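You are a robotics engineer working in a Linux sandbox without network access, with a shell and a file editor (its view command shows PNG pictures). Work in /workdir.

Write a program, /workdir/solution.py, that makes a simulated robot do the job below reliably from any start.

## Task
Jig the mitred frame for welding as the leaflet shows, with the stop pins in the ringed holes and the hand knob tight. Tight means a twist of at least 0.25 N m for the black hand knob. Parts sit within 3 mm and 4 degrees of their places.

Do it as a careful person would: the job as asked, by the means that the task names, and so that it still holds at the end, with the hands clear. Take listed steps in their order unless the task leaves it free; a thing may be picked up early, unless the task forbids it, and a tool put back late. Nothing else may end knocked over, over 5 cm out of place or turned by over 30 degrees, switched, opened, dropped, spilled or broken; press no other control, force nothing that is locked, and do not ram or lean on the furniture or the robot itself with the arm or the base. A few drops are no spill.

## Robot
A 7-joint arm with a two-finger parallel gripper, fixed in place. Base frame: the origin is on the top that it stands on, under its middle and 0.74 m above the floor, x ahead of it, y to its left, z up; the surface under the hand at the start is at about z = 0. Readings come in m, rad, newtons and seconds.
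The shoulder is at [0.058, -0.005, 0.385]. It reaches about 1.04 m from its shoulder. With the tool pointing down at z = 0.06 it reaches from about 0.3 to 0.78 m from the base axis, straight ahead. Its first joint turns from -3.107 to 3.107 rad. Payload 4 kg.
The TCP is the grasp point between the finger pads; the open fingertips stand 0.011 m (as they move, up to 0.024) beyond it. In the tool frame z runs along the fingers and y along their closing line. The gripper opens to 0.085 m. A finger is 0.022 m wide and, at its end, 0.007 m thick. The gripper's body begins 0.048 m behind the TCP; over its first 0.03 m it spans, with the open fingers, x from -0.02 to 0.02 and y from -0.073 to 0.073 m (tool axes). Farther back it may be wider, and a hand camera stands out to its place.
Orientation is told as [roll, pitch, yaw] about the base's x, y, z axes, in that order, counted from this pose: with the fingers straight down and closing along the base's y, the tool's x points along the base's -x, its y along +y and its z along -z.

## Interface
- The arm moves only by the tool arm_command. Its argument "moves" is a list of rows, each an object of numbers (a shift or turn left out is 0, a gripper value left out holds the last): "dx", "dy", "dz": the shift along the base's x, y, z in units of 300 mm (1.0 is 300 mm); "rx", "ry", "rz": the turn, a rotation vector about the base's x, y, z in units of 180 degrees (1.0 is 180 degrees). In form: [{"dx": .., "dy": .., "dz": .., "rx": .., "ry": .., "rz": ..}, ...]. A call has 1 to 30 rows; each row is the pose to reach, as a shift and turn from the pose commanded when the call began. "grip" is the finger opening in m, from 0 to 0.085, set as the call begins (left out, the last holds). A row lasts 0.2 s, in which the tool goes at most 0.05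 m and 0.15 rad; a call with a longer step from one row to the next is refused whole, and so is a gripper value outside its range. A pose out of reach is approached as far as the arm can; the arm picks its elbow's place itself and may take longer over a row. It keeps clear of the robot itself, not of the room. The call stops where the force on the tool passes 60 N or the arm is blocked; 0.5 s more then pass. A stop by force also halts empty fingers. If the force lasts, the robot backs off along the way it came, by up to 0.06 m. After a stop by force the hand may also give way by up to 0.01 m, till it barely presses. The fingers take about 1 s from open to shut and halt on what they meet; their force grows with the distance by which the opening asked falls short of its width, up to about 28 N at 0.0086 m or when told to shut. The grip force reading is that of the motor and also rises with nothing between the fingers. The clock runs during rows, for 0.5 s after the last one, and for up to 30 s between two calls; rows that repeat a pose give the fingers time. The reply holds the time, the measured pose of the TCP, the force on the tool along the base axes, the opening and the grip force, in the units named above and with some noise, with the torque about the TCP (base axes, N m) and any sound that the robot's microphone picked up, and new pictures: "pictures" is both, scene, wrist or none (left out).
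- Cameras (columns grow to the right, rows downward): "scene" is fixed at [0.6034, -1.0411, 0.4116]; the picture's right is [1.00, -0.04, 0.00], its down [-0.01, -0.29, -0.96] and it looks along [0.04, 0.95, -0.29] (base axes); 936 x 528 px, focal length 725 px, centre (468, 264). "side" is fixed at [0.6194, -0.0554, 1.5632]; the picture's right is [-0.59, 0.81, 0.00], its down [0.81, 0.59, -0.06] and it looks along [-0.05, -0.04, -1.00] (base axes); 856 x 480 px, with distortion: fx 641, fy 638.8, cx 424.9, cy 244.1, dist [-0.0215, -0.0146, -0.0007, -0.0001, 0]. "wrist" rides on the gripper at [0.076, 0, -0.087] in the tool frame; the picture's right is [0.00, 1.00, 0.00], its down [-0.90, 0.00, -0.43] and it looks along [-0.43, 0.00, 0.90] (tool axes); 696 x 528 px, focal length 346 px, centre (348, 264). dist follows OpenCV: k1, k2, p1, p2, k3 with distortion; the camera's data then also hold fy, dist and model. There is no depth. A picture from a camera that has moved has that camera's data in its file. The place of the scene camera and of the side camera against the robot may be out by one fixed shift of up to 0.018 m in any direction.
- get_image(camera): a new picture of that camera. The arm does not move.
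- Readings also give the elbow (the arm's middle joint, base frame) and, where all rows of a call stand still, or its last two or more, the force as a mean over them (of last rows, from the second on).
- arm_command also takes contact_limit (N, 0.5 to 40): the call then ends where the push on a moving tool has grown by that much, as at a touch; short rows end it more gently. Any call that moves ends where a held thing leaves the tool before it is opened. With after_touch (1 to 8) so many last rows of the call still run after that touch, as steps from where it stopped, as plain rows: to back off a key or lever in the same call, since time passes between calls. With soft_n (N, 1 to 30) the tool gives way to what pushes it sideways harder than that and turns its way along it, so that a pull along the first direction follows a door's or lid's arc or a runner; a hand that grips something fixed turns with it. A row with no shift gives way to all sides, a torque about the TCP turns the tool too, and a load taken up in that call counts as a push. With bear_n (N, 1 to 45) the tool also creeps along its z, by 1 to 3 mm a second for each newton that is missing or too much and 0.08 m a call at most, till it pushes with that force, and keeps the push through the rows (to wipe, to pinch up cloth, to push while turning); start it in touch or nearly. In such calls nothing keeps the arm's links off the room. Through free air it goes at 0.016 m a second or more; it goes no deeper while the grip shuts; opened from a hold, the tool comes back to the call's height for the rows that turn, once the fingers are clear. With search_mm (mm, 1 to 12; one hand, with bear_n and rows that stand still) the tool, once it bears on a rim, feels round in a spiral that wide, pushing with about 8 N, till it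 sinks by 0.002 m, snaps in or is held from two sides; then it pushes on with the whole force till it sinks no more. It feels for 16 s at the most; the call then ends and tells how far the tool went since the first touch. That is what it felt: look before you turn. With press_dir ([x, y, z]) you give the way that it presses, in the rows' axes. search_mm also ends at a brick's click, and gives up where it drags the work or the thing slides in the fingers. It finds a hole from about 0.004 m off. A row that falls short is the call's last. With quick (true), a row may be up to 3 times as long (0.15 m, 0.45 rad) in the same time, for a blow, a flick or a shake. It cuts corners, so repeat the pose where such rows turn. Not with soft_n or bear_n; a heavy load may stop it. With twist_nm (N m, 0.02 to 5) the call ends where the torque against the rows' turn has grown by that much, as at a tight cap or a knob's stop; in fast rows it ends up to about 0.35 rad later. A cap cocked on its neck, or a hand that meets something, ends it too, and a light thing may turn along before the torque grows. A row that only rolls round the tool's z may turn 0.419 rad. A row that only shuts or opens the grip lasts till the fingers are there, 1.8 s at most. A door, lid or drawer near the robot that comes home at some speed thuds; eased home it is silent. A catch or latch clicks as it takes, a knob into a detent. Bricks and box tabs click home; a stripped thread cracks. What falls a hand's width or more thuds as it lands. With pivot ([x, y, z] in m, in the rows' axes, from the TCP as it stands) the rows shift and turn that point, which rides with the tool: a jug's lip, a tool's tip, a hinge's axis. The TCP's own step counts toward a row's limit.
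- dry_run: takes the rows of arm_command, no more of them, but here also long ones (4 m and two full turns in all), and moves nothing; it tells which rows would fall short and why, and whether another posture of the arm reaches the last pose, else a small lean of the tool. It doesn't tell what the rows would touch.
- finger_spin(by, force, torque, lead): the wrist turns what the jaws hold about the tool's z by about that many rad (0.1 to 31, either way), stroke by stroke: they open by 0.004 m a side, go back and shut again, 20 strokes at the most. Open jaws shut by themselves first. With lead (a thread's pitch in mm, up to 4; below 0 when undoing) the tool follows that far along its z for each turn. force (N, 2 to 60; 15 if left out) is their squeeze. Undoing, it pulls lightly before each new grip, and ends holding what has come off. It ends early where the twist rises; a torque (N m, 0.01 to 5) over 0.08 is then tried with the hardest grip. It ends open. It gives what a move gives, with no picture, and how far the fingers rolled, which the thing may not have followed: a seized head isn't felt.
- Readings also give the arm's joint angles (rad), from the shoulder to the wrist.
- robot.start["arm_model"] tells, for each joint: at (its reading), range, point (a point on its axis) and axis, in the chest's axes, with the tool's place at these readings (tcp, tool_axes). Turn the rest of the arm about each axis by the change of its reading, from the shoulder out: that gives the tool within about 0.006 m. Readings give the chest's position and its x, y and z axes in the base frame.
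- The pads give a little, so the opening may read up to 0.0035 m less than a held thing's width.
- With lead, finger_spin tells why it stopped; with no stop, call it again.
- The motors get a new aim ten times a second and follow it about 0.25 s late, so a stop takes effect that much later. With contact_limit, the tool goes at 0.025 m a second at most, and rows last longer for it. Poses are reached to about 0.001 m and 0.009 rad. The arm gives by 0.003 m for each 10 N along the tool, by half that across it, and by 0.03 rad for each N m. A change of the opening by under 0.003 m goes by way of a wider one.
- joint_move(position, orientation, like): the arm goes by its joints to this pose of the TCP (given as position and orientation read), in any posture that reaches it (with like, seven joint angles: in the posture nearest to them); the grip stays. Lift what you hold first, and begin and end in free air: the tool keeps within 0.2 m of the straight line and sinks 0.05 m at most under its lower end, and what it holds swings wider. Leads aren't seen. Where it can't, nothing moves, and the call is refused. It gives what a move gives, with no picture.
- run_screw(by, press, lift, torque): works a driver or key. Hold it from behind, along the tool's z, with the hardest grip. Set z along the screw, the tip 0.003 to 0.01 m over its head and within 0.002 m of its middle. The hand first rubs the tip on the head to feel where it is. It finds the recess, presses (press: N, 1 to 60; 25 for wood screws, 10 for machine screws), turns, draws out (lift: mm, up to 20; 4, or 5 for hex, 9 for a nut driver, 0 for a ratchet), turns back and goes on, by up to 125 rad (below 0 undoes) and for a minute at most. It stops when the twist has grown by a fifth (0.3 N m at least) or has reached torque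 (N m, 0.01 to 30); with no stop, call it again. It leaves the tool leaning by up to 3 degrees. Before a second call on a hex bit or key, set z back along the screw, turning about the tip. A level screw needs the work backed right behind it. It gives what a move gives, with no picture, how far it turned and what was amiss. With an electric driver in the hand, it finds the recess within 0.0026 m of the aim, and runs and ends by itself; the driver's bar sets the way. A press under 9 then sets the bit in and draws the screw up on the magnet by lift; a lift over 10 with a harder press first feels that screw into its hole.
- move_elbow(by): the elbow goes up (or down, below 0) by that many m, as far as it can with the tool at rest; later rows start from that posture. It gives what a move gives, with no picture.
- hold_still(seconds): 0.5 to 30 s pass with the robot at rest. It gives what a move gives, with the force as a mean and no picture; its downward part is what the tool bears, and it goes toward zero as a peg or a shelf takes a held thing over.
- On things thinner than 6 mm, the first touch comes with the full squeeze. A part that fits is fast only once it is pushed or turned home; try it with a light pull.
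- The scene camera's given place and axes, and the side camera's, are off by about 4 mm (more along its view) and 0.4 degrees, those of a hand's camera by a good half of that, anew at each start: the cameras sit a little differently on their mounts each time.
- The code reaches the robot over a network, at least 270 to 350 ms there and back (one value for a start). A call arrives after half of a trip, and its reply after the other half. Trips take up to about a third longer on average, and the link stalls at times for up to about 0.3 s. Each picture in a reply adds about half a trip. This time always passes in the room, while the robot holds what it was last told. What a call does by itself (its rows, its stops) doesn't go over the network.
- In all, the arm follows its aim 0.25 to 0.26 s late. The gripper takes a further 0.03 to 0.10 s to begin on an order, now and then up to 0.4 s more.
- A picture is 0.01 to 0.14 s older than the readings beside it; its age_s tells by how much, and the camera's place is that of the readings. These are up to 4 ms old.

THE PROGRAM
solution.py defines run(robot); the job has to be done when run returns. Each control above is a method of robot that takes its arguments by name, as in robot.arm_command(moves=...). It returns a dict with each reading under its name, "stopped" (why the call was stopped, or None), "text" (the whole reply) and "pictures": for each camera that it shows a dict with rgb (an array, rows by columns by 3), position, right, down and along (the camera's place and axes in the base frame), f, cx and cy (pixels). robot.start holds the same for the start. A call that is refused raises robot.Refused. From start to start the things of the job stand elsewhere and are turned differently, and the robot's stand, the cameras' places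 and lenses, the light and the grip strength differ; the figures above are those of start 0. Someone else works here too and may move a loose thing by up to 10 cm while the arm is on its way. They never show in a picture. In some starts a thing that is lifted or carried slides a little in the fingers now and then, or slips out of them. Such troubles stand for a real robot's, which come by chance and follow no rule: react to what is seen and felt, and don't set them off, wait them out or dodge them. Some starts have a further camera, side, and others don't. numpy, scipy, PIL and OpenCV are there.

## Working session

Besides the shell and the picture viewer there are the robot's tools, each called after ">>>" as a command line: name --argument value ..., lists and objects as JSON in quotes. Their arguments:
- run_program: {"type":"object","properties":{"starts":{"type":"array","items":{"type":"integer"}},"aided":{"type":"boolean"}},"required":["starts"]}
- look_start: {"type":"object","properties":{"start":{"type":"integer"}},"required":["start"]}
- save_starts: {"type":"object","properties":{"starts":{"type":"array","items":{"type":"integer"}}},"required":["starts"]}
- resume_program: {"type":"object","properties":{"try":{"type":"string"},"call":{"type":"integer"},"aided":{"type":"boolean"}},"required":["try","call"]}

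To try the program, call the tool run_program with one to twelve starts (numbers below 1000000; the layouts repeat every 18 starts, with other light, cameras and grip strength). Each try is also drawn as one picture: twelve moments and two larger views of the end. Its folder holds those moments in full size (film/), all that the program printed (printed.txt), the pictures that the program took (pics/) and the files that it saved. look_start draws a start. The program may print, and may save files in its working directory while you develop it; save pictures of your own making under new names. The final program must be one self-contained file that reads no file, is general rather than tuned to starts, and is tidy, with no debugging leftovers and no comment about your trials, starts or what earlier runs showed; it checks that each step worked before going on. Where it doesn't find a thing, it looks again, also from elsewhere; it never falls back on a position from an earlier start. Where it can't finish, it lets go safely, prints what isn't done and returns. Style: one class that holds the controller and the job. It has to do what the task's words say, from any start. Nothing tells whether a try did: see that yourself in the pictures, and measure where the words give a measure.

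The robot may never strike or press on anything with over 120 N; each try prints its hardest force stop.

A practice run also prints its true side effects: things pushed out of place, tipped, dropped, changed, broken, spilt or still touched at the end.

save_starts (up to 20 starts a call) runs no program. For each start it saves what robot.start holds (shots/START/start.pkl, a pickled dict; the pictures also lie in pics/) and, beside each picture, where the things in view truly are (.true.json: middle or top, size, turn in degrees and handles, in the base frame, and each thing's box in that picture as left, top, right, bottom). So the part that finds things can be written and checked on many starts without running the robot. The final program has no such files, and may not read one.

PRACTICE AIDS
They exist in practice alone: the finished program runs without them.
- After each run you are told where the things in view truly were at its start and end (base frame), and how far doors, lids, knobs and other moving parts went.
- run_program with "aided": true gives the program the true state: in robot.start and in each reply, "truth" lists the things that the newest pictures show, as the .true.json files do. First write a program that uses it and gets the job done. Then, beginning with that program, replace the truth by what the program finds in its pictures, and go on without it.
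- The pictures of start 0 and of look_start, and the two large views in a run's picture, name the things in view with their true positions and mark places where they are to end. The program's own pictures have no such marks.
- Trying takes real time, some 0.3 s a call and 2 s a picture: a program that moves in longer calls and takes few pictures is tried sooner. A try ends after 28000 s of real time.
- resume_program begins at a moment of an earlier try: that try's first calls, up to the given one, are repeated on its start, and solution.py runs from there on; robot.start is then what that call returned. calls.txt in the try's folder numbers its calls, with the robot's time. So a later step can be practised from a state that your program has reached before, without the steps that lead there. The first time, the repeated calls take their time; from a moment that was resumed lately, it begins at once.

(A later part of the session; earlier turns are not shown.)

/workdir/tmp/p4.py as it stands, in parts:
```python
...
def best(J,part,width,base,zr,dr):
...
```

```bash
cd /workdir; cat dv.py; cat build.py; grep -n "knob" runs/025_start101/dev.txt | cut -c1-200 | tail; grep -n "inspect knob" runs/020_start37/dev.txt | cut -c1-200; python3 build.py; cd tmp; python3 t37.py knob 025_start101:120-121 025_start101:122-129 020_start37:135-136
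```

```text
import sys,pickle,time,glob,numpy as np
sys.path.insert(0,'/workdir')
from mont import mont
np.set_printoptions(suppress=True,linewidth=200,precision=1)
def source(parts='abcdefghij'): return ''.join(open(f).read() for f in sorted(glob.glob('/workdir/src/*.py')) if f.split('/')[-1][0] in parts)
def load(parts='abcdefghij'):
    import os
    g={}; s=source(parts); f=f'/tmp/_all{os.getpid()}.py'; open(f,'w').write(s); exec(compile(s,f,'exec'),g)
    return g
import sys,dv
s=dv.source()
if 'final' in sys.argv: s=''.join(l for l in s.splitlines(True) if not l.rstrip().endswith('#dev'))
else: s+=open('hooks.py').read()
for extra in sys.argv[1:]:
    if extra.endswith('.py'): s+=open(extra).read()
    if ':' in extra:
        run,call=extra.split(':')
        s+=f"""
_init0 = FrameJigger.__init__
def _init1(J, robot):
    if robot.start['time_s'] < 1: return _init0(J, robot)
    if 'wrist' not in (robot.start.get('pictures') or {{}}):
        robot.start = robot.arm_command(moves=[{{}}], pictures='wrist')
    _init0(J, robot)
    f = open('/workdir/runs/{run}/steps.pkl', 'rb')
    while True:
        calls, t, state = _pk.load(f)
        if calls == {call}: break
    vars(J).update(state); _S.calls += calls; _LIMIT.time += t
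    FrameJigger.survey = FrameJigger.lay_out = lambda J: None
    globals().get('_DROP', {{}}).update(long=0, short=0, bridge=0)
FrameJigger.__init__ = _init1
"""
open('solution.py','w').write(s); compile(s,'solution.py','exec'); print(len(dv.source().splitlines()),'lines')
177:[1268.4 c663 v118] inspect knob (154.9,303.6,13.7) moved(0.4,0.6,0.0) q0.93 err(0.3,0.1,-0.3) tilt 0/0 known 12
178:[1268.4 c664 v118]  plan knob lean0 roll6 grip(0.0,0.0,21.0) open59 slide0 goal(-0.0,0.0,58.0) err(0.3,0.1,-0.3) tilt 0/0
179:[1276.3 c667 v119]  plan knob lean0 roll5 grip(0.0,0.0,21.0) open59 slide0 goal(-0.0,0.0,58.0) err(0.3,0.3,-0.3) tilt 0/0
181:[1293.5 c676 v119] FORCED DROP knob (-194.6,69.8,80.9)
182:   TROUBLE the knob slipped from the fingers c677
183:[1306.5 c685 v121] inspect knob (418.9,113.6,141.6) NOT FOUND known 11
185:[1348.1 c704 v129] searched; lacks ['knob']
187:[1402.1 c727 v139] searched; lacks ['knob']
189:[1453.0 c746 v147] searched; lacks ['knob']
191:[1506.2 c769 v157] searched; lacks ['knob']
185:[1365.9 c771 v133] inspect knob (388.5,-142.9,14.7) moved(0.2,-0.6,-0.0) q0.92 err(0.7,-0.5,0.7) tilt 0/0 known 12
191:[1405.7 c796 v136] inspect knob (455.1,4.7,141.2) NOT FOUND known 11
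194:[1468.7 c821 v146] inspect knob (453.7,-43.8,58.7) moved(-0.2,-0.7,-0.0) q0.65 err(-1.5,-0.4,0.7) tilt 55/55 known 12
201:[1521.2 c849 v149] inspect knob (560.9,-241.8,14.1) moved(-47.5,87.9,0.6) q0.98 err(-47.6,88.1,0.7) tilt 180/0 known 12
205:[1539.3 c855 v151] inspect knob (513.4,-153.9,14.7) moved(48.2,-87.9,-0.0) q0.76 err(0.7,0.3,0.7) tilt 0/0 known 12
1845 lines
025_start101:120-121 {'name': 'black hand knob', 'centre': [0.175, 0.229, 0.016], 'size': [0.041, 0.043, 0.028], 'yaw': 30.0, 'tilt': 175, 'foot_top_z': [0.0, 0.032]}
  0.73 start [ 9.    -3.    -2.266] zz -1.00 -> [-1.023 -0.262 -2.266] zz -1.00 share 0.79 seen 1.0 sup [0.932 0.443] over 0.00 admits True sup2 [0.932 0.443]
  0.60 start [ 9.    -3.    -2.266] zz -1.00 -> [ 0.565 -0.548 -1.494] zz -1.00 share 0.65 seen 1.0 sup [0.932 0.454] over 0.00 admits True sup2 [0.932 0.454]
  0.49 start [ 9.    -3.    -2.266] zz -1.00 -> [ 1.75  -0.1   -2.266] zz -1.00 share 0.54 seen 1.0 sup [0.905 0.441] over 0.00 admits True sup2 [0.905 0.441]
  0.42 start [10.67  -0.5    3.234] zz 0.00 -> [ 4.985 -1.233  3.234] zz -0.00 share 0.65 seen 1.0 sup [0.654 1.   ] over 0.00 admits True sup2 [0.654 1.   ]
  0.40 start [10.    -3.     3.234] zz 0.00 -> [ 5.    -1.57   3.234] zz -0.00 share 0.61 seen 1.0 sup [0.654 1.   ] over 0.00 admits True sup2 [0.654 1.   ]
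  0.36 start [15.    -3.    -2.266] zz 1.00 -> [10.254 -2.149 -2.266] zz 1.00 share 0.64 seen 1.1 sup [0.558 1.006] over 0.00 admits True sup2 [0.558 1.006]
025_start101:122-129 {'name': 'black hand knob', 'centre': [0.175, 0.229, 0.016], 'size': [0.041, 0.043, 0.028], 'yaw': 30.0, 'tilt': 175, 'foot_top_z': [0.0, 0.032]}
  0.73 start [ 1.999  0.007 -2.266] zz -1.00 -> [-1.6   -0.425 -2.266] zz -1.00 share 0.77 seen 3.2 sup [0.938 1.78 ] over 0.00 admits True sup2 [0.938 1.78 ]
  0.62 start [ 1.999  0.007 -2.266] zz -1.00 -> [-1.103 -0.309 -2.266] zz -1.00 share 0.68 seen 3.2 sup [0.91  1.831] over 0.00 admits True sup2 [0.91  1.831]
  0.57 start [ 1.999  0.007 -2.266] zz -1.00 -> [-1.791  0.197 -2.266] zz -1.00 share 0.62 seen 3.3 sup [0.919 1.775] over 0.00 admits True sup2 [0.919 1.775]
  0.46 start [ 282.613 -218.002   39.734] zz 1.00 -> [ 284.467 -219.031   39.734] zz 1.00 share 0.58 seen 1.7 sup [0.787 0.218] over 0.00 admits True sup2 [0.787 0.218]
  0.37 start [ 282.613 -218.002   39.734] zz 1.00 -> [ 283.575 -219.703   39.734] zz 1.00 share 0.53 seen 1.8 sup [0.696 0.225] over 0.00 admits True sup2 [0.696 0.225]
  0.29 start [  7.999 -18.993   3.234] zz 0.00 -> [-1.042 -8.303  3.234] zz -0.00 share 0.46 seen 3.4 sup [0.626 3.892] over 0.00 admits True sup2 [0.626 3.892]
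020_start37:135-136 {'name': 'black hand knob', 'centre': [0.455, -0.044, 0.058], 'size': [0.041, 0.043, 0.028], 'yaw': -9.0, 'tilt': 55, 'foot_top_z': [0.033, 0.083]}
  0.54 start [-3.     3.    -1.296] zz 1.00 -> [ 1.31   0.952 -1.296] zz 1.00 share 0.55 seen 1.4 sup [0.981 1.99 ] over 0.00 admits True sup2 [0.985 1.97 ]
  0.51 start [-3.     3.    -1.296] zz 1.00 -> [ 0.839  1.185 -1.296] zz 1.00 share 0.52 seen 1.3 sup [0.984 1.998] over 0.00 admits True sup2 [0.984 1.998]
  0.44 start [-8.     3.     0.704] zz 0.57 -> [-2.777  0.76   0.704] zz 0.57 share 0.44 seen 1.5 sup [0.991 2.   ] over 0.00 admits True sup2 [0.991 2.   ]
  0.35 start [-5.5    7.33   0.704] zz 0.57 -> [-5.258  8.733  0.704] zz 0.57 share 0.42 seen 1.2 sup [0.833 1.999] over 0.00 admits True sup2 [0.833 1.98 ]
  0.34 start [-7.33   0.5    0.704] zz 0.57 -> [-2.374 -0.328  0.704] zz 0.57 share 0.35 seen 1.5 sup [0.991 2.   ] over 0.00 admits True sup2 [0.991 2.   ]
  0.32 start [-7.33   5.5    0.704] zz 0.57 -> [-7.081  8.859  0.704] zz 0.57 share 0.32 seen 1.2 sup [0.986 1.948] over 0.00 admits True sup2 [0.986 1.946]
```

```bash
cd /workdir; python3 build.py final; cp -r src tmp/src_v8; grep -n "#dev\|noted\|\.share" solution.py
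```

```text
1845 lines
```

>>> run_program --starts '[205,212]'

```text
start 205: the program ran to its end; ended at 1128 s after 525 calls; force stops 0; side effects: none; picture: runs/028_start205/film.png
truly, at the start (base frame, m): stop pin middle [0.304, 0.169, 0.012], turned -4.0 degrees; stop pin middle [0.348, 0.122, 0.03], turned 54.0 degrees; stop pin middle [0.429, -0.126, 0.03], turned -88.0 degrees; stop pin middle [0.441, -0.009, 0.03], turned -165.0 degrees; stop pin middle [0.422, -0.216, 0.03], turned 138.0 degrees; stop pin middle [0.48, 0.066, 0.03], turned 130.0 degrees; long mitred tube middle [0.293, -0.63, 0.013], turned 1.0 degrees; long mitred tube middle [0.175, -0.726, 0.013], turned -17.0 degrees; short mitred tube middle [0.3, -0.473, 0.013], turned 14.0 degrees; short mitred tube middle [0.379, -0.583, 0.013], turned -179.0 degrees; red clamp bridge middle [0.2, 0.08, 0.017], turned -90.0 degrees; black hand knob middle [0.172, -0.062, 0.014], turned -37.0 degrees; fixture leaflet middle [0.571, -0.307, 0.133], turned -86.0 degrees
truly, at the end (base frame, m): stop pin middle [0.375, -0.37, 0.052], turned -57.0 degrees; stop pin middle [0.175, -0.17, 0.052], turned -19.0 degrees; stop pin middle [0.174, -0.37, 0.052], turned -124.0 degrees; stop pin middle [0.375, -0.17, 0.052], turned 171.0 degrees; stop pin middle [0.275, -0.42, 0.052], turned 72.0 degrees; stop pin middle [0.275, -0.12, 0.052], turned 101.0 degrees; long mitred tube middle [0.35, -0.27, 0.055], turned -90.0 degrees; long mitred tube middle [0.2, -0.27, 0.055], turned 90.0 degrees; short mitred tube middle [0.275, -0.394, 0.055], turned 180.0 degrees; short mitred tube middle [0.275, -0.146, 0.055], turned 0.0 degrees; red clamp bridge middle [0.276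, -0.27, 0.072], turned -179.0 degrees; black hand knob middle [0.275, -0.27, 0.091], turned -123.0 degrees; fixture leaflet middle [0.571, -0.307, 0.133], turned -86.0 degrees
The frame is jigged and the knob is tight.

start 212: the program ran to its end; ended at 1122 s after 513 calls; force stops 0; side effects: none; picture: runs/028_start212/film.png
truly, at the start (base frame, m): stop pin middle [0.348, 0.355, 0.03], turned 142.0 degrees; stop pin middle [0.374, 0.298, 0.03], turned 74.0 degrees; stop pin middle [0.226, -0.056, 0.03], turned -165.0 degrees; stop pin middle [0.431, 0.225, 0.03], turned -4.0 degrees; stop pin middle [0.515, 0.147, 0.03], turned -105.0 degrees; stop pin middle [0.266, 0.375, 0.03], turned -159.0 degrees; long mitred tube middle [0.651, -0.16, 0.013], turned 48.0 degrees; long mitred tube middle [0.759, -0.168, 0.013], turned 37.0 degrees; short mitred tube middle [0.578, -0.059, 0.013], turned 58.0 degrees; short mitred tube middle [0.552, -0.182, 0.013], turned 48.0 degrees; red clamp bridge middle [0.085, 0.269, 0.017], turned -45.0 degrees; black hand knob middle [0.131, 0.437, 0.014], turned -141.0 degrees; fixture leaflet middle [0.649, 0.266, 0.133], turned -46.0 degrees
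truly, at the end (base frame, m): stop pin middle [0.385, -0.067, 0.052], turned 59.0 degrees; stop pin middle [0.385, 0.216, 0.052], turned 59.0 degrees; stop pin middle [0.279, 0.181, 0.052], turned -99.0 degrees; stop pin middle [0.527, 0.075, 0.052], turned -51.0 degrees; stop pin middle [0.491, -0.032, 0.052], turned -148.0 degrees; stop pin middle [0.244, 0.074, 0.052], turned 150.0 degrees; long mitred tube middle [0.439, 0.127, 0.055], turned -45.0 degrees; long mitred tube middle [0.333, 0.022, 0.055], turned 135.0 degrees; short mitred tube middle [0.296, 0.163, 0.055], turned 45.0 degrees; short mitred tube middle [0.474, -0.013, 0.055], turned -135.0 degrees; red clamp bridge middle [0.386, 0.075, 0.072], turned -135.0 degrees; black hand knob middle [0.385, 0.074, 0.091], turned 118.0 degrees; fixture leaflet middle [0.649, 0.266, 0.133], turned -46.0 degrees
the long slipped from the fingers; trying again
The frame is jigged and the knob is tight.
```

View /workdir/runs/028_start212/film.png

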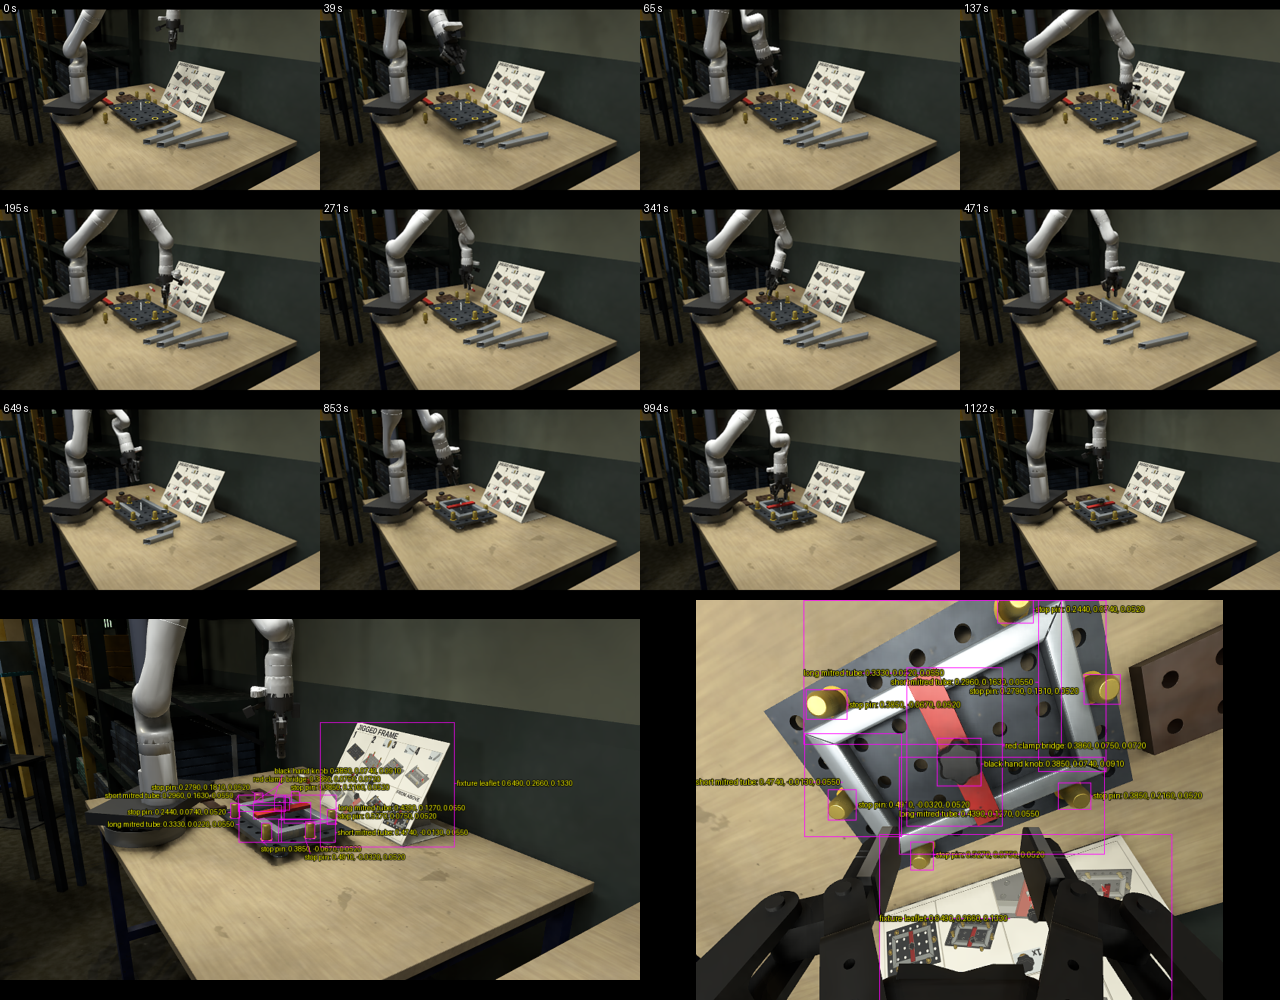

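```bash
cd /workdir; ls runs/028_start212; grep -n "finger_spin" runs/028_start2*/calls.txt | cut -c1-260; cat runs/028_start212/printed.txt
```

```text
calls.txt
film
film.png
pics
printed.txt
solution.py
runs/028_start205/calls.txt:517:517 1005.7 s finger_spin
runs/028_start205/calls.txt:518:518 1065.4 s finger_spin
runs/028_start205/calls.txt:519:519 1119.3 s finger_spin
runs/028_start212/calls.txt:505:505 994.0 s finger_spin
runs/028_start212/calls.txt:506:506 1055.9 s finger_spin
runs/028_start212/calls.txt:507:507 1112.0 s finger_spin
the long slipped from the fingers; trying again
The frame is jigged and the knob is tight.
```

>>> run_program --starts '[201,206,204,214]'

```text
start 201: the program ran to its end; ended at 1057 s after 483 calls; force stops 0; side effects: none; picture: runs/029_start201/film.png
truly, at the start (base frame, m): stop pin middle [0.351, 0.302, 0.03], turned 64.0 degrees; stop pin middle [0.308, 0.335, 0.03], turned 111.0 degrees; stop pin middle [0.398, 0.452, 0.03], turned 68.0 degrees; stop pin middle [0.309, 0.478, 0.03], turned 57.0 degrees; stop pin middle [0.44, 0.288, 0.03], turned 178.0 degrees; stop pin middle [0.342, 0.403, 0.03], turned 63.0 degrees; long mitred tube middle [0.705, -0.033, 0.013], turned -129.0 degrees; long mitred tube middle [0.838, -0.131, 0.013], turned -169.0 degrees; short mitred tube middle [0.421, -0.177, 0.013], turned -154.0 degrees; short mitred tube middle [0.566, -0.3, 0.013], turned 153.0 degrees; red clamp bridge middle [0.085, 0.269, 0.017], turned -45.0 degrees; black hand knob middle [0.186, 0.471, 0.014], turned 174.0 degrees
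truly, at the end (base frame, m): stop pin middle [0.527, 0.075, 0.052], turned 1.0 degrees; stop pin middle [0.385, 0.216, 0.052], turned 74.0 degrees; stop pin middle [0.279, 0.181, 0.052], turned -24.0 degrees; stop pin middle [0.244, 0.074, 0.052], turned 15.0 degrees; stop pin middle [0.492, -0.032, 0.052], turned 137.0 degrees; stop pin middle [0.385, -0.067, 0.052], turned -9.0 degrees; long mitred tube middle [0.333, 0.021, 0.055], turned 135.0 degrees; long mitred tube middle [0.439, 0.127, 0.055], turned -45.0 degrees; short mitred tube middle [0.474, -0.014, 0.055], turned -135.0 degrees; short mitred tube middle [0.298, 0.163, 0.055], turned 45.0 degrees; red clamp bridge middle [0.385, 0.073, 0.072], turned -135.0 degrees; black hand knob middle [0.385, 0.074, 0.091], turned 110.0 degrees; fixture leaflet middle [0.626, 0.306, 0.133], turned -47.0 degrees
The frame is jigged and the knob is tight.

start 206: the program ran to its end; ended at 1183 s after 539 calls; force stops 0; side effects: none; picture: runs/029_start206/film.png
truly, at the start (base frame, m): stop pin middle [0.359, 0.369, 0.03], turned 136.0 degrees; stop pin middle [0.503, 0.411, 0.03], turned -157.0 degrees; stop pin middle [0.595, 0.554, 0.03], turned -175.0 degrees; stop pin middle [0.464, 0.287, 0.03], turned 168.0 degrees; stop pin middle [0.478, 0.482, 0.03], turned 147.0 degrees; stop pin middle [0.186, 0.315, 0.03], turned 46.0 degrees; long mitred tube middle [0.382, -0.174, 0.013], turned 2.0 degrees; long mitred tube middle [0.195, -0.272, 0.013], turned 179.0 degrees; short mitred tube middle [0.235, -0.041, 0.013], turned -26.0 degrees; short mitred tube middle [0.371, -0.123, 0.013], turned -3.0 degrees; red clamp bridge middle [0.25, 0.53, 0.017], turned -90.0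 degrees; black hand knob middle [0.408, 0.644, 0.014], turned -48.0 degrees
truly, at the end (base frame, m): stop pin middle [0.425, 0.28, 0.052], turned 92.0 degrees; stop pin middle [0.225, 0.28, 0.052], turned -133.0 degrees; stop pin middle [0.225, 0.08, 0.052], turned -70.0 degrees; stop pin middle [0.425, 0.08, 0.052], turned 150.0 degrees; stop pin middle [0.325, 0.03, 0.052], turned 94.0 degrees; stop pin middle [0.325, 0.33, 0.052], turned 89.0 degrees; long mitred tube middle [0.25, 0.18, 0.055], turned 90.0 degrees; long mitred tube middle [0.4, 0.179, 0.055], turned -90.0 degrees; short mitred tube middle [0.327, 0.305, 0.055], turned 1.0 degrees; short mitred tube middle [0.326, 0.055, 0.055], turned -180.0 degrees; red clamp bridge middle [0.325, 0.18, 0.072], turned 179.0 degrees; black hand knob middle [0.325, 0.18, 0.091], turned -125.0 degrees; fixture leaflet middle [0.638, 0.161, 0.133], turned -94.0 degrees
the long slipped from the fingers; trying again
the fingers met something on the way to the short; trying again
The frame is jigged and the knob is tight.

start 204: the program ran to its end; ended at 1177 s after 545 calls; force stops 0; side effects: none; picture: runs/029_start204/film.png
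truly, at the start (base frame, m): stop pin middle [0.344, 0.324, 0.03], turned -120.0 degrees; stop pin middle [0.377, 0.366, 0.03], turned 69.0 degrees; stop pin middle [0.057, 0.366, 0.03], turned -174.0 degrees; stop pin middle [0.209, 0.228, 0.03], turned -6.0 degrees; stop pin middle [0.105, 0.402, 0.013], turned 47.0 degrees; stop pin middle [0.151, 0.484, 0.03], turned -19.0 degrees; long mitred tube middle [0.669, -0.15, 0.013], turned 48.0 degrees; long mitred tube middle [0.687, -0.289, 0.013], turned 40.0 degrees; short mitred tube middle [0.543, -0.038, 0.013], turned 44.0 degrees; short mitred tube middle [0.558, -0.144, 0.013], turned 52.0 degrees; red clamp bridge middle [0.085, 0.269, 0.017], turned -45.0 degrees; black hand knob middle [0.303, -0.045, 0.014], turned 72.0 degrees; fixture leaflet middle [0.613, 0.221, 0.133], turned -45.0 degrees
truly, at the end (base frame, m): stop pin middle [0.385, 0.217, 0.052], turned -145.0 degrees; stop pin middle [0.385, -0.067, 0.052], turned -76.0 degrees; stop pin middle [0.492, -0.031, 0.052], turned 102.0 degrees; stop pin middle [0.527, 0.074, 0.052], turned -59.0 degrees; stop pin middle [0.244, 0.074, 0.052], turned 36.0 degrees; stop pin middle [0.28, 0.18, 0.052], turned -58.0 degrees; long mitred tube middle [0.438, 0.128, 0.055], turned -45.0 degrees; long mitred tube middle [0.332, 0.022, 0.055], turned 135.0 degrees; short mitred tube middle [0.474, -0.013, 0.055], turned -135.0 degrees; short mitred tube middle [0.298, 0.163, 0.055], turned 45.0 degrees; red clamp bridge middle [0.385, 0.074, 0.072], turned -135.0 degrees; black hand knob middle [0.385, 0.074, 0.091], turned 41.0 degrees; fixture leaflet middle [0.613, 0.221, 0.133], turned -45.0 degrees
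the pin slipped from the fingers; trying again
the bridge slipped from the fingers; trying again
The frame is jigged and the knob is tight.

start 214: the program ran to its end; ended at 1110 s after 516 calls; force stops 0; side effects: none; picture: runs/029_start214/film.png
truly, at the start (base frame, m): stop pin middle [0.46, 0.239, 0.03], turned 12.0 degrees; stop pin middle [0.559, 0.151, 0.03], turned 173.0 degrees; stop pin middle [0.402, 0.398, 0.03], turned 146.0 degrees; stop pin middle [0.381, 0.332, 0.03], turned -41.0 degrees; stop pin middle [0.241, 0.378, 0.03], turned -128.0 degrees; stop pin middle [0.318, 0.331, 0.03], turned 25.0 degrees; long mitred tube middle [0.771, -0.148, 0.013], turned 41.0 degrees; long mitred tube middle [0.692, -0.334, 0.013], turned 37.0 degrees; short mitred tube middle [0.779, -0.404, 0.013], turned 66.0 degrees; short mitred tube middle [0.546, -0.201, 0.013], turned -164.0 degrees; red clamp bridge middle [0.156, 0.198, 0.017], turned -45.0 degrees; black hand knob middle [0.239, 0.007, 0.014], turned 148.0 degrees; fixture leaflet middle [0.666, 0.242, 0.133], turned -46.0 degrees; marker pen middle [0.375, 0.573, 0.009], turned -60.0 degrees
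truly, at the end (base frame, m): stop pin middle [0.456, 0.145, 0.052], turned 3.0 degrees; stop pin middle [0.598, 0.003, 0.052], turned 161.0 degrees; stop pin middle [0.35, 0.11, 0.052], turned 113.0 degrees; stop pin middle [0.455, -0.138, 0.052], turned -103.0 degrees; stop pin middle [0.314, 0.003, 0.052], turned 172.0 degrees; stop pin middle [0.562, -0.103, 0.052], turned -57.0 degrees; long mitred tube middle [0.509, 0.056, 0.055], turned -45.0 degrees; long mitred tube middle [0.402, -0.049, 0.055], turned 135.0 degrees; short mitred tube middle [0.368, 0.092, 0.055], turned 45.0 degrees; short mitred tube middle [0.544, -0.084, 0.055], turned -135.0 degrees; red clamp bridge middle [0.457, 0.004, 0.072], turned -135.0 degrees; black hand knob middle [0.456, 0.004, 0.091], turned 130.0 degrees; fixture leaflet middle [0.666, 0.242, 0.133], turned -46.0 degrees
the pin slipped from the fingers; trying again
The frame is jigged and the knob is tight.
```

```bash
cd /workdir/tmp; cat > chk.py <<'EOF'
# paste "N: truly, at the end ..." lines on stdin
import sys,re,numpy as np
H=np.array([(-0.1,0.1),(0.1,0.1),(0.15,0),(-0.15,0),(-0.1,-0.1),(0.1,-0.1)])
for line in sys.stdin:
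    if not line.strip(): continue
    T=[(n.strip(),np.array(eval(p)),float(a)) for n,p,a in re.findall(r'([a-z ]+) middle (\[[^\]]*\]), turned (-?[\d.]+)',line)]
    P=np.array([p for n,p,a in T if 'pin' in n]); c=P[:,:2].mean(0); best=None
    for y in np.radians(np.arange(0,180,0.05)):
        R=np.array([[np.cos(y),-np.sin(y)],[np.sin(y),np.cos(y)]]); e=np.linalg.norm((P[:,None,:2]-c)-H@R.T,axis=-1).min(1)
        if best is None or (e**2).sum()<best[0]: best=((e**2).sum(),y,R,e)
    _,y,R,e=best; out=[f'pins{len(P)} {e.max()*1000:.1f} z{set((P[:,2]*1000).round().astype(int).tolist())}']
    for n,p,a in T:
        q=np.abs((p[:2]-c)@R)*1000
        for k,nom,z,ang in (('long',(0,74),55,0),('short',(124,0),55,90),('bridge',(0,0),72,90),('knob',(0,0),91,None)):
            if k in n: out.append(f'{k} {np.linalg.norm(np.r_[q-nom,p[2]*1000-z]):.1f}'+('' if ang is None else f'/{abs((a-np.degrees(y)-ang+90)%180-90):.0f}°'))
    print(line.split(':')[0],' '.join(out))
EOF
python3 chk.py <<'EOF'
205: stop pin middle [0.375, -0.37, 0.052], turned -57.0 degrees; stop pin middle [0.175, -0.17, 0.052], turned -19.0 degrees; stop pin middle [0.174, -0.37, 0.052], turned -124.0 degrees; stop pin middle [0.375, -0.17, 0.052], turned 171.0 degrees; stop pin middle [0.275, -0.42, 0.052], turned 72.0 degrees; stop pin middle [0.275, -0.12, 0.052], turned 101.0 degrees; long mitred tube middle [0.35, -0.27, 0.055], turned -90.0 degrees; long mitred tube middle [0.2, -0.27, 0.055], turned 90.0 degrees; short mitred tube middle [0.275, -0.394, 0.055], turned 180.0 degrees; short mitred tube middle [0.275, -0.146, 0.055], turned 0.0 degrees; red clamp bridge middle [0.276, -0.27, 0.072], turned -179.0 degrees; black hand knob middle [0.275, -0.27, 0.091], turned -123.0 degrees
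212: stop pin middle [0.385, -0.067, 0.052], turned 59.0 degrees; stop pin middle [0.385, 0.216, 0.052], turned 59.0 degrees; stop pin middle [0.279, 0.181, 0.052], turned -99.0 degrees; stop pin middle [0.527, 0.075, 0.052], turned -51.0 degrees; stop pin middle [0.491, -0.032, 0.052], turned -148.0 degrees; stop pin middle [0.244, 0.074, 0.052], turned 150.0 degrees; long mitred tube middle [0.439, 0.127, 0.055], turned -45.0 degrees; long mitred tube middle [0.333, 0.022, 0.055], turned 135.0 degrees; short mitred tube middle [0.296, 0.163, 0.055], turned 45.0 degrees; short mitred tube middle [0.474, -0.013, 0.055], turned -135.0 degrees; red clamp bridge middle [0.386, 0.075, 0.072], turned -135.0 degrees; black hand knob middle [0.385, 0.074, 0.091], turned 118.0 degrees
201: stop pin middle [0.527, 0.075, 0.052], turned 1.0 degrees; stop pin middle [0.385, 0.216, 0.052], turned 74.0 degrees; stop pin middle [0.279, 0.181, 0.052], turned -24.0 degrees; stop pin middle [0.244, 0.074, 0.052], turned 15.0 degrees; stop pin middle [0.492, -0.032, 0.052], turned 137.0 degrees; stop pin middle [0.385, -0.067, 0.052], turned -9.0 degrees; long mitred tube middle [0.333, 0.021, 0.055], turned 135.0 degrees; long mitred tube middle [0.439, 0.127, 0.055], turned -45.0 degrees; short mitred tube middle [0.474, -0.014, 0.055], turned -135.0 degrees; short mitred tube middle [0.298, 0.163, 0.055], turned 45.0 degrees; red clamp bridge middle [0.385, 0.073, 0.072], turned -135.0 degrees; black hand knob middle [0.385, 0.074, 0.091], turned 110.0 degrees
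206: stop pin middle [0.425, 0.28, 0.052], turned 92.0 degrees; stop pin middle [0.225, 0.28, 0.052], turned -133.0 degrees; stop pin middle [0.225, 0.08, 0.052], turned -70.0 degrees; stop pin middle [0.425, 0.08, 0.052], turned 150.0 degrees; stop pin middle [0.325, 0.03, 0.052], turned 94.0 degrees; stop pin middle [0.325, 0.33, 0.052], turned 89.0 degrees; long mitred tube middle [0.25, 0.18, 0.055], turned 90.0 degrees; long mitred tube middle [0.4, 0.179, 0.055], turned -90.0 degrees; short mitred tube middle [0.327, 0.305, 0.055], turned 1.0 degrees; short mitred tube middle [0.326, 0.055, 0.055], turned -180.0 degrees; red clamp bridge middle [0.325, 0.18, 0.072], turned 179.0 degrees; black hand knob middle [0.325, 0.18, 0.091], turned -125.0 degrees
204: stop pin middle [0.385, 0.217, 0.052], turned -145.0 degrees; stop pin middle [0.385, -0.067, 0.052], turned -76.0 degrees; stop pin middle [0.492, -0.031, 0.052], turned 102.0 degrees; stop pin middle [0.527, 0.074, 0.052], turned -59.0 degrees; stop pin middle [0.244, 0.074, 0.052], turned 36.0 degrees; stop pin middle [0.28, 0.18, 0.052], turned -58.0 degrees; long mitred tube middle [0.438, 0.128, 0.055], turned -45.0 degrees; long mitred tube middle [0.332, 0.022, 0.055], turned 135.0 degrees; short mitred tube middle [0.474, -0.013, 0.055], turned -135.0 degrees; short mitred tube middle [0.298, 0.163, 0.055], turned 45.0 degrees; red clamp bridge middle [0.385, 0.074, 0.072], turned -135.0 degrees; black hand knob middle [0.385, 0.074, 0.091], turned 41.0 degrees
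214: stop pin middle [0.456, 0.145, 0.052], turned 3.0 degrees; stop pin middle [0.598, 0.003, 0.052], turned 161.0 degrees; stop pin middle [0.35, 0.11, 0.052], turned 113.0 degrees; stop pin middle [0.455, -0.138, 0.052], turned -103.0 degrees; stop pin middle [0.314, 0.003, 0.052], turned 172.0 degrees; stop pin middle [0.562, -0.103, 0.052], turned -57.0 degrees; long mitred tube middle [0.509, 0.056, 0.055], turned -45.0 degrees; long mitred tube middle [0.402, -0.049, 0.055], turned 135.0 degrees; short mitred tube middle [0.368, 0.092, 0.055], turned 45.0 degrees; short mitred tube middle [0.544, -0.084, 0.055], turned -135.0 degrees; red clamp bridge middle [0.457, 0.004, 0.072], turned -135.0 degrees; black hand knob middle [0.456, 0.004, 0.091], turned 130.0 degrees
EOF
```

```text
205 pins6 0.8 z{52} long 1.2/0° long 0.8/0° short 0.3/0° short 0.1/0° bridge 1.2/1° knob 0.2
212 pins6 0.6 z{52} long 1.5/0° long 0.2/0° short 1.7/0° short 1.2/0° bridge 1.0/0° knob 0.5
201 pins6 0.7 z{52} long 1.1/0° long 1.4/0° short 1.3/0° short 1.0/0° bridge 1.5/0° knob 0.6
206 pins6 0.0 z{52} long 1.0/0° long 1.4/0° short 2.2/1° short 1.4/0° bridge 0.0/1° knob 0.0
204 pins6 1.1 z{52} long 1.1/0° long 1.2/0° short 0.7/0° short 0.9/0° bridge 0.7/0° knob 0.7
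214 pins6 0.8 z{52} long 0.9/0° long 1.4/0° short 0.9/0° short 0.8/0° bridge 1.3/0° knob 0.7
```

>>> run_program --starts '[216,217,200,203,208,209]'

```text
start 216: the program ran to its end; ended at 1207 s after 564 calls; force stops 0; side effects: none; picture: runs/030_start216/film.png
truly, at the start (base frame, m): stop pin middle [0.236, 0.169, 0.012], turned 139.0 degrees; stop pin middle [0.392, 0.352, 0.03], turned -159.0 degrees; stop pin middle [0.177, 0.33, 0.03], turned -170.0 degrees; stop pin middle [0.388, 0.209, 0.03], turned 148.0 degrees; stop pin middle [0.333, 0.316, 0.03], turned -22.0 degrees; stop pin middle [0.295, 0.138, 0.03], turned -113.0 degrees; long mitred tube middle [0.695, -0.294, 0.013], turned 50.0 degrees; long mitred tube middle [0.874, -0.342, 0.013], turned 67.0 degrees; short mitred tube middle [0.433, -0.244, 0.013], turned 11.0 degrees; short mitred tube middle [0.788, -0.042, 0.013], turned -123.0 degrees; red clamp bridge middle [0.152, 0.195, 0.017], turned -50.0 degrees; black hand knob middle [0.248, 0.07, 0.014], turned -15.0 degrees; fixture leaflet middle [0.627, 0.174, 0.133], turned -43.0 degrees
truly, at the end (base frame, m): stop pin middle [0.315, 0.003, 0.052], turned 62.0 degrees; stop pin middle [0.455, -0.138, 0.052], turned 124.0 degrees; stop pin middle [0.35, 0.109, 0.052], turned 146.0 degrees; stop pin middle [0.563, -0.103, 0.052], turned 166.0 degrees; stop pin middle [0.456, 0.146, 0.052], turned -43.0 degrees; stop pin middle [0.598, 0.004, 0.052], turned -104.0 degrees; long mitred tube middle [0.51, 0.057, 0.055], turned -45.0 degrees; long mitred tube middle [0.403, -0.05, 0.055], turned 135.0 degrees; short mitred tube middle [0.368, 0.092, 0.055], turned 45.0 degrees; short mitred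 tube middle [0.543, -0.085, 0.055], turned -135.0 degrees; red clamp bridge middle [0.455, 0.003, 0.072], turned -135.0 degrees; black hand knob middle [0.456, 0.004, 0.091], turned 50.0 degrees; fixture leaflet middle [0.627, 0.174, 0.133], turned -43.0 degrees
The frame is jigged and the knob is tight.

start 217: the program ran to its end; ended at 1133 s after 513 calls; force stops 0; side effects: none; picture: runs/030_start217/film.png
truly, at the start (base frame, m): stop pin middle [0.483, 0.255, 0.03], turned 179.0 degrees; stop pin middle [0.391, 0.374, 0.03], turned 59.0 degrees; stop pin middle [0.126, 0.312, 0.03], turned 117.0 degrees; stop pin middle [0.555, 0.101, 0.03], turned 160.0 degrees; stop pin middle [0.295, -0.109, 0.03], turned -41.0 degrees; stop pin middle [0.389, 0.21, 0.03], turned -105.0 degrees; long mitred tube middle [0.694, -0.278, 0.013], turned 47.0 degrees; long mitred tube middle [0.835, -0.266, 0.013], turned 56.0 degrees; short mitred tube middle [0.606, -0.16, 0.013], turned 55.0 degrees; short mitred tube middle [0.723, -0.155, 0.013], turned 56.0 degrees; red clamp bridge middle [0.155, 0.198, 0.017], turned -45.0 degrees; black hand knob middle [0.388, -0.143, 0.014], turned -51.0 degrees; fixture leaflet middle [0.732, 0.136, 0.133], turned -43.0 degrees
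truly, at the end (base frame, m): stop pin middle [0.35, 0.11, 0.052], turned 165.0 degrees; stop pin middle [0.598, 0.004, 0.052], turned 105.0 degrees; stop pin middle [0.315, 0.003, 0.052], turned 33.0 degrees; stop pin middle [0.456, 0.145, 0.052], turned 176.0 degrees; stop pin middle [0.563, -0.102, 0.052], turned -34.0 degrees; stop pin middle [0.456, -0.137, 0.052], turned -79.0 degrees; long mitred tube middle [0.51, 0.056, 0.055], turned -45.0 degrees; long mitred tube middle [0.404, -0.05, 0.055], turned 135.0 degrees; short mitred tube middle [0.368, 0.092, 0.055], turned 45.0 degrees; short mitred tube middle [0.546, -0.084, 0.055], turned -135.0 degrees; red clamp bridge middle [0.456, 0.003, 0.072], turned -135.0 degrees; black hand knob middle [0.456, 0.004, 0.091], turned -77.0 degrees; fixture leaflet middle [0.732, 0.136, 0.133], turned -43.0 degrees
the pin slipped from the fingers; trying again
the pin is no longer where it was; trying again
The frame is jigged and the knob is tight.

start 200: the program ran to its end; ended at 1037 s after 466 calls; force stops 0; side effects: none; picture: runs/030_start200/film.png
truly, at the start (base frame, m): stop pin middle [0.351, 0.181, 0.031], turned -34.0 degrees; stop pin middle [0.337, 0.304, 0.03], turned -33.0 degrees; stop pin middle [0.244, 0.081, 0.03], turned 51.0 degrees; stop pin middle [0.513, 0.158, 0.03], turned 132.0 degrees; stop pin middle [0.186, 0.337, 0.03], turned 43.0 degrees; stop pin middle [0.277, 0.398, 0.03], turned -72.0 degrees; long mitred tube middle [0.712, -0.259, 0.013], turned 45.0 degrees; long mitred tube middle [0.864, -0.297, 0.013], turned 6.0 degrees; short mitred tube middle [0.599, 0.073, 0.013], turned -45.0 degrees; short mitred tube middle [0.623,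 -0.212, 0.013], turned -121.0 degrees; red clamp bridge middle [0.156, 0.198, 0.017], turned -45.0 degrees; black hand knob middle [0.375, -0.139, 0.014], turned 20.0 degrees; fixture leaflet middle [0.675, 0.226, 0.133], turned -52.0 degrees; marker pen middle [0.375, 0.573, 0.009], turned -60.0 degrees
truly, at the end (base frame, m): stop pin middle [0.456, 0.145, 0.052], turned 16.0 degrees; stop pin middle [0.456, -0.138, 0.052], turned -98.0 degrees; stop pin middle [0.35, 0.11, 0.052], turned 89.0 degrees; stop pin middle [0.598, 0.004, 0.052], turned 98.0 degrees; stop pin middle [0.562, -0.103, 0.052], turned -55.0 degrees; stop pin middle [0.314, 0.003, 0.052], turned -131.0 degrees; long mitred tube middle [0.509, 0.057, 0.055], turned -45.0 degrees; long mitred tube middle [0.403, -0.049, 0.055], turned 135.0 degrees; short mitred tube middle [0.368, 0.092, 0.055], turned 45.0 degrees; short mitred tube middle [0.544, -0.085, 0.055], turned -135.0 degrees; red clamp bridge middle [0.455, 0.003, 0.072], turned -136.0 degrees; black hand knob middle [0.456, 0.004, 0.091], turned 15.0 degrees; fixture leaflet middle [0.675, 0.226, 0.133], turned -52.0 degrees
The frame is jigged and the knob is tight.

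start 203: the program ran to its end; ended at 1158 s after 486 calls; force stops 0; side effects: none; picture: runs/030_start203/film.png
truly, at the start (base frame, m): stop pin middle [0.25, 0.398, 0.03], turned 121.0 degrees; stop pin middle [0.124, 0.251, 0.03], turned 153.0 degrees; stop pin middle [0.284, 0.472, 0.03], turned 170.0 degrees; stop pin middle [0.152, 0.506, 0.03], turned 158.0 degrees; stop pin middle [0.175, 0.204, 0.013], turned 142.0 degrees; stop pin middle [0.32, 0.372, 0.03], turned -35.0 degrees; long mitred tube middle [0.644, -0.115, 0.013], turned 43.0 degrees; long mitred tube middle [0.692, -0.272, 0.013], turned 68.0 degrees; short mitred tube middle [0.506, -0.03, 0.013], turned 45.0 degrees; short mitred tube middle [0.485, -0.138, 0.013], turned 57.0 degrees; red clamp bridge middle [0.014, 0.269, 0.017], turned -45.0 degrees; black hand knob middle [0.006, 0.374, 0.014], turned 87.0 degrees; fixture leaflet middle [0.594, 0.23, 0.133], turned -40.0 degrees
truly, at the end (base frame, m): stop pin middle [0.315, 0.216, 0.052], turned 100.0 degrees; stop pin middle [0.456, 0.075, 0.052], turned 78.0 degrees; stop pin middle [0.314, -0.067, 0.052], turned 79.0 degrees; stop pin middle [0.174, 0.074, 0.052], turned 63.0 degrees; stop pin middle [0.208, 0.181, 0.052], turned 85.0 degrees; stop pin middle [0.421, -0.032, 0.052], turned -90.0 degrees; long mitred tube middle [0.368, 0.128, 0.055], turned -45.0 degrees; long mitred tube middle [0.262, 0.021, 0.055], turned 135.0 degrees; short mitred tube middle [0.226, 0.162, 0.055], turned 45.0 degrees; short mitred tube middle [0.402, -0.015, 0.055], turned -135.0 degrees; red clamp bridge middle [0.314, 0.074, 0.072], turned -135.0 degrees; black hand knob middle [0.315, 0.074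, 0.091], turned -6.0 degrees; fixture leaflet middle [0.594, 0.23, 0.133], turned -40.0 degrees
The frame is jigged and the knob is tight.

start 208: the program ran to its end; ended at 1106 s after 515 calls; force stops 0; side effects: none; picture: runs/030_start208/film.png
truly, at the start (base frame, m): stop pin middle [0.235, 0.494, 0.03], turned -126.0 degrees; stop pin middle [0.316, 0.528, 0.03], turned -20.0 degrees; stop pin middle [0.474, 0.238, 0.03], turned -144.0 degrees; stop pin middle [0.181, 0.7, 0.03], turned -19.0 degrees; stop pin middle [0.389, 0.479, 0.03], turned -10.0 degrees; stop pin middle [0.43, 0.769, 0.03], turned -82.0 degrees; long mitred tube middle [0.365, -0.084, 0.013], turned 0.0 degrees; long mitred tube middle [0.338, -0.199, 0.013], turned -9.0 degrees; short mitred tube middle [0.318, 0.036, 0.013], turned 7.0 degrees; short mitred tube middle [0.424, -0.023, 0.013], turned 5.0 degrees; red clamp bridge middle [0.25, 0.63, 0.017], turned -90.0 degrees; black hand knob middle [0.482, 0.614, 0.014], turned -149.0 degrees; fixture leaflet middle [0.647, 0.204, 0.133], turned -91.0 degrees
truly, at the end (base frame, m): stop pin middle [0.426, 0.38, 0.052], turned -146.0 degrees; stop pin middle [0.426, 0.18, 0.052], turned -57.0 degrees; stop pin middle [0.325, 0.43, 0.052], turned -89.0 degrees; stop pin middle [0.325, 0.13, 0.052], turned -80.0 degrees; stop pin middle [0.225, 0.38, 0.052], turned -11.0 degrees; stop pin middle [0.225, 0.18, 0.052], turned -7.0 degrees; long mitred tube middle [0.25, 0.28, 0.055], turned 90.0 degrees; long mitred tube middle [0.4, 0.28, 0.055], turned -90.0 degrees; short mitred tube middle [0.326, 0.405, 0.055], turned 0.0 degrees; short mitred tube middle [0.323, 0.155, 0.055], turned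 -180.0 degrees; red clamp bridge middle [0.325, 0.279, 0.072], turned -180.0 degrees; black hand knob middle [0.325, 0.28, 0.091], turned 120.0 degrees; fixture leaflet middle [0.647, 0.204, 0.133], turned -91.0 degrees
the long is no longer where it was; trying again
The frame is jigged and the knob is tight.

start 209: the program ran to its end; ended at 1286 s after 633 calls; force stops 0; side effects: none; picture: runs/030_start209/film.png
truly, at the start (base frame, m): stop pin middle [0.358, -0.133, 0.03], turned 18.0 degrees; stop pin middle [0.385, 0.399, 0.03], turned 5.0 degrees; stop pin middle [0.525, 0.172, 0.03], turned -47.0 degrees; stop pin middle [0.377, 0.265, 0.03], turned -71.0 degrees; stop pin middle [0.274, 0.382, 0.03], turned 99.0 degrees; stop pin middle [0.275, 0.127, 0.012], turned 141.0 degrees; long mitred tube middle [0.746, -0.248, 0.013], turned 41.0 degrees; long mitred tube middle [0.877, -0.285, 0.013], turned 70.0 degrees; short mitred tube middle [0.563, -0.188, 0.013], turned -147.0 degrees; short mitred tube middle [0.633, -0.222, 0.013], turned 55.0 degrees; red clamp bridge middle [0.155, 0.198, 0.017], turned -45.0 degrees; black hand knob middle [0.155, 0.304, 0.014], turned 108.0 degrees; fixture leaflet middle [0.651, 0.252, 0.133], turned -45.0 degrees
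truly, at the end (base frame, m): stop pin middle [0.563, -0.102, 0.052], turned 27.0 degrees; stop pin middle [0.455, -0.138, 0.052], turned -78.0 degrees; stop pin middle [0.457, 0.145, 0.052], turned -51.0 degrees; stop pin middle [0.598, 0.004, 0.052], turned -118.0 degrees; stop pin middle [0.35, 0.11, 0.052], turned 56.0 degrees; stop pin middle [0.314, 0.003, 0.052], turned 79.0 degrees; long mitred tube middle [0.509, 0.057, 0.055], turned -45.0 degrees; long mitred tube middle [0.404, -0.049, 0.055], turned 135.0 degrees; short mitred tube middle [0.545, -0.085, 0.055], turned -135.0 degrees; short mitred tube middle [0.368, 0.092, 0.055], turned 45.0 degrees; red clamp bridge middle [0.455, 0.003, 0.072], turned -135.0 degrees; black hand knob middle [0.456, 0.004, 0.091], turned 41.0 degrees; fixture leaflet middle [0.651, 0.252, 0.133], turned -45.0 degrees
the pin slipped from the fingers; trying again
the long slipped from the fingers; trying again
the fingers did not close on the short; trying again
The frame is jigged and the knob is tight.
```

```bash
cd /workdir/tmp; python3 chk.py <<'EOF'
216: stop pin middle [0.315, 0.003, 0.052], turned 62.0 degrees; stop pin middle [0.455, -0.138, 0.052], turned 124.0 degrees; stop pin middle [0.35, 0.109, 0.052], turned 146.0 degrees; stop pin middle [0.563, -0.103, 0.052], turned 166.0 degrees; stop pin middle [0.456, 0.146, 0.052], turned -43.0 degrees; stop pin middle [0.598, 0.004, 0.052], turned -104.0 degrees; long mitred tube middle [0.51, 0.057, 0.055], turned -45.0 degrees; long mitred tube middle [0.403, -0.05, 0.055], turned 135.0 degrees; short mitred tube middle [0.368, 0.092, 0.055], turned 45.0 degrees; short mitred tube middle [0.543, -0.085, 0.055], turned -135.0 degrees; red clamp bridge middle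 [0.455, 0.003, 0.072], turned -135.0 degrees; black hand knob middle [0.456, 0.004, 0.091], turned 50.0 degrees
217: stop pin middle [0.35, 0.11, 0.052], turned 165.0 degrees; stop pin middle [0.598, 0.004, 0.052], turned 105.0 degrees; stop pin middle [0.315, 0.003, 0.052], turned 33.0 degrees; stop pin middle [0.456, 0.145, 0.052], turned 176.0 degrees; stop pin middle [0.563, -0.102, 0.052], turned -34.0 degrees; stop pin middle [0.456, -0.137, 0.052], turned -79.0 degrees; long mitred tube middle [0.51, 0.056, 0.055], turned -45.0 degrees; long mitred tube middle [0.404, -0.05, 0.055], turned 135.0 degrees; short mitred tube middle [0.368, 0.092, 0.055], turned 45.0 degrees; short mitred tube middle [0.546, -0.084, 0.055], turned -135.0 degrees; red clamp bridge middle [0.456, 0.003, 0.072], turned -135.0 degrees; black hand knob middle [0.456, 0.004, 0.091], turned -77.0 degrees
200: stop pin middle [0.456, 0.145, 0.052], turned 16.0 degrees; stop pin middle [0.456, -0.138, 0.052], turned -98.0 degrees; stop pin middle [0.35, 0.11, 0.052], turned 89.0 degrees; stop pin middle [0.598, 0.004, 0.052], turned 98.0 degrees; stop pin middle [0.562, -0.103, 0.052], turned -55.0 degrees; stop pin middle [0.314, 0.003, 0.052], turned -131.0 degrees; long mitred tube middle [0.509, 0.057, 0.055], turned -45.0 degrees; long mitred tube middle [0.403, -0.049, 0.055], turned 135.0 degrees; short mitred tube middle [0.368, 0.092, 0.055], turned 45.0 degrees; short mitred tube middle [0.544, -0.085, 0.055], turned -135.0 degrees; red clamp bridge middle [0.455, 0.003, 0.072], turned -136.0 degrees; black hand knob middle [0.456, 0.004, 0.091], turned 15.0 degrees
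203: stop pin middle [0.315, 0.216, 0.052], turned 100.0 degrees; stop pin middle [0.456, 0.075, 0.052], turned 78.0 degrees; stop pin middle [0.314, -0.067, 0.052], turned 79.0 degrees; stop pin middle [0.174, 0.074, 0.052], turned 63.0 degrees; stop pin middle [0.208, 0.181, 0.052], turned 85.0 degrees; stop pin middle [0.421, -0.032, 0.052], turned -90.0 degrees; long mitred tube middle [0.368, 0.128, 0.055], turned -45.0 degrees; long mitred tube middle [0.262, 0.021, 0.055], turned 135.0 degrees; short mitred tube middle [0.226, 0.162, 0.055], turned 45.0 degrees; short mitred tube middle [0.402, -0.015, 0.055], turned -135.0 degrees; red clamp bridge middle [0.314, 0.074, 0.072], turned -135.0 degrees; black hand knob middle [0.315, 0.074, 0.091], turned -6.0 degrees
208: stop pin middle [0.426, 0.38, 0.052], turned -146.0 degrees; stop pin middle [0.426, 0.18, 0.052], turned -57.0 degrees; stop pin middle [0.325, 0.43, 0.052], turned -89.0 degrees; stop pin middle [0.325, 0.13, 0.052], turned -80.0 degrees; stop pin middle [0.225, 0.38, 0.052], turned -11.0 degrees; stop pin middle [0.225, 0.18, 0.052], turned -7.0 degrees; long mitred tube middle [0.25, 0.28, 0.055], turned 90.0 degrees; long mitred tube middle [0.4, 0.28, 0.055], turned -90.0 degrees; short mitred tube middle [0.326, 0.405, 0.055], turned 0.0 degrees; short mitred tube middle [0.323, 0.155, 0.055], turned -180.0 degrees; red clamp bridge middle [0.325, 0.279, 0.072], turned -180.0 degrees; black hand knob middle [0.325, 0.28, 0.091], turned 120.0 degrees
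209: stop pin middle [0.563, -0.102, 0.052], turned 27.0 degrees; stop pin middle [0.455, -0.138, 0.052], turned -78.0 degrees; stop pin middle [0.457, 0.145, 0.052], turned -51.0 degrees; stop pin middle [0.598, 0.004, 0.052], turned -118.0 degrees; stop pin middle [0.35, 0.11, 0.052], turned 56.0 degrees; stop pin middle [0.314, 0.003, 0.052], turned 79.0 degrees; long mitred tube middle [0.509, 0.057, 0.055], turned -45.0 degrees; long mitred tube middle [0.404, -0.049, 0.055], turned 135.0 degrees; short mitred tube middle [0.545, -0.085, 0.055], turned -135.0 degrees; short mitred tube middle [0.368, 0.092, 0.055], turned 45.0 degrees; red clamp bridge middle [0.455, 0.003, 0.072], turned -135.0 degrees; black hand knob middle [0.456, 0.004, 0.091], turned 41.0 degrees
EOF
python3 - <<'EOF'
import cv2,glob,numpy as np
ims=[]
for r in sorted(glob.glob('/workdir/runs/02[89]_*')+glob.glob('/workdir/runs/030_*')):
    im=cv2.imread(r+'/film.png')[600:1000,696:1224].copy(); cv2.putText(im,r[-3:],(5,25),0,0.9,(0,0,255),2); ims.append(cv2.resize(im,(440,333),interpolation=cv2.INTER_AREA))
cv2.imwrite('o.png',np.vstack([np.hstack(ims[i:i+4]) for i in range(0,12,4)]))
EOF
```

```text
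216 pins6 1.3 z{52} long 1.9/0° long 1.4/0° short 1.0/0° short 1.3/0° bridge 1.3/0° knob 0.5
217 pins6 0.8 z{52} long 1.5/0° long 1.4/0° short 0.8/0° short 1.9/0° bridge 0.9/0° knob 0.4
200 pins6 0.8 z{52} long 1.4/0° long 0.7/0° short 0.9/0° short 0.9/0° bridge 1.1/1° knob 0.5
203 pins6 0.9 z{52} long 1.5/0° long 1.2/0° short 1.0/0° short 1.9/0° bridge 0.8/0° knob 0.6
208 pins6 0.7 z{52} long 1.3/0° long 0.7/0° short 1.2/0° short 2.5/0° bridge 1.1/0° knob 0.3
209 pins6 1.2 z{52} long 1.1/0° long 0.4/0° short 1.5/0° short 0.8/0° bridge 1.3/0° knob 0.4
```

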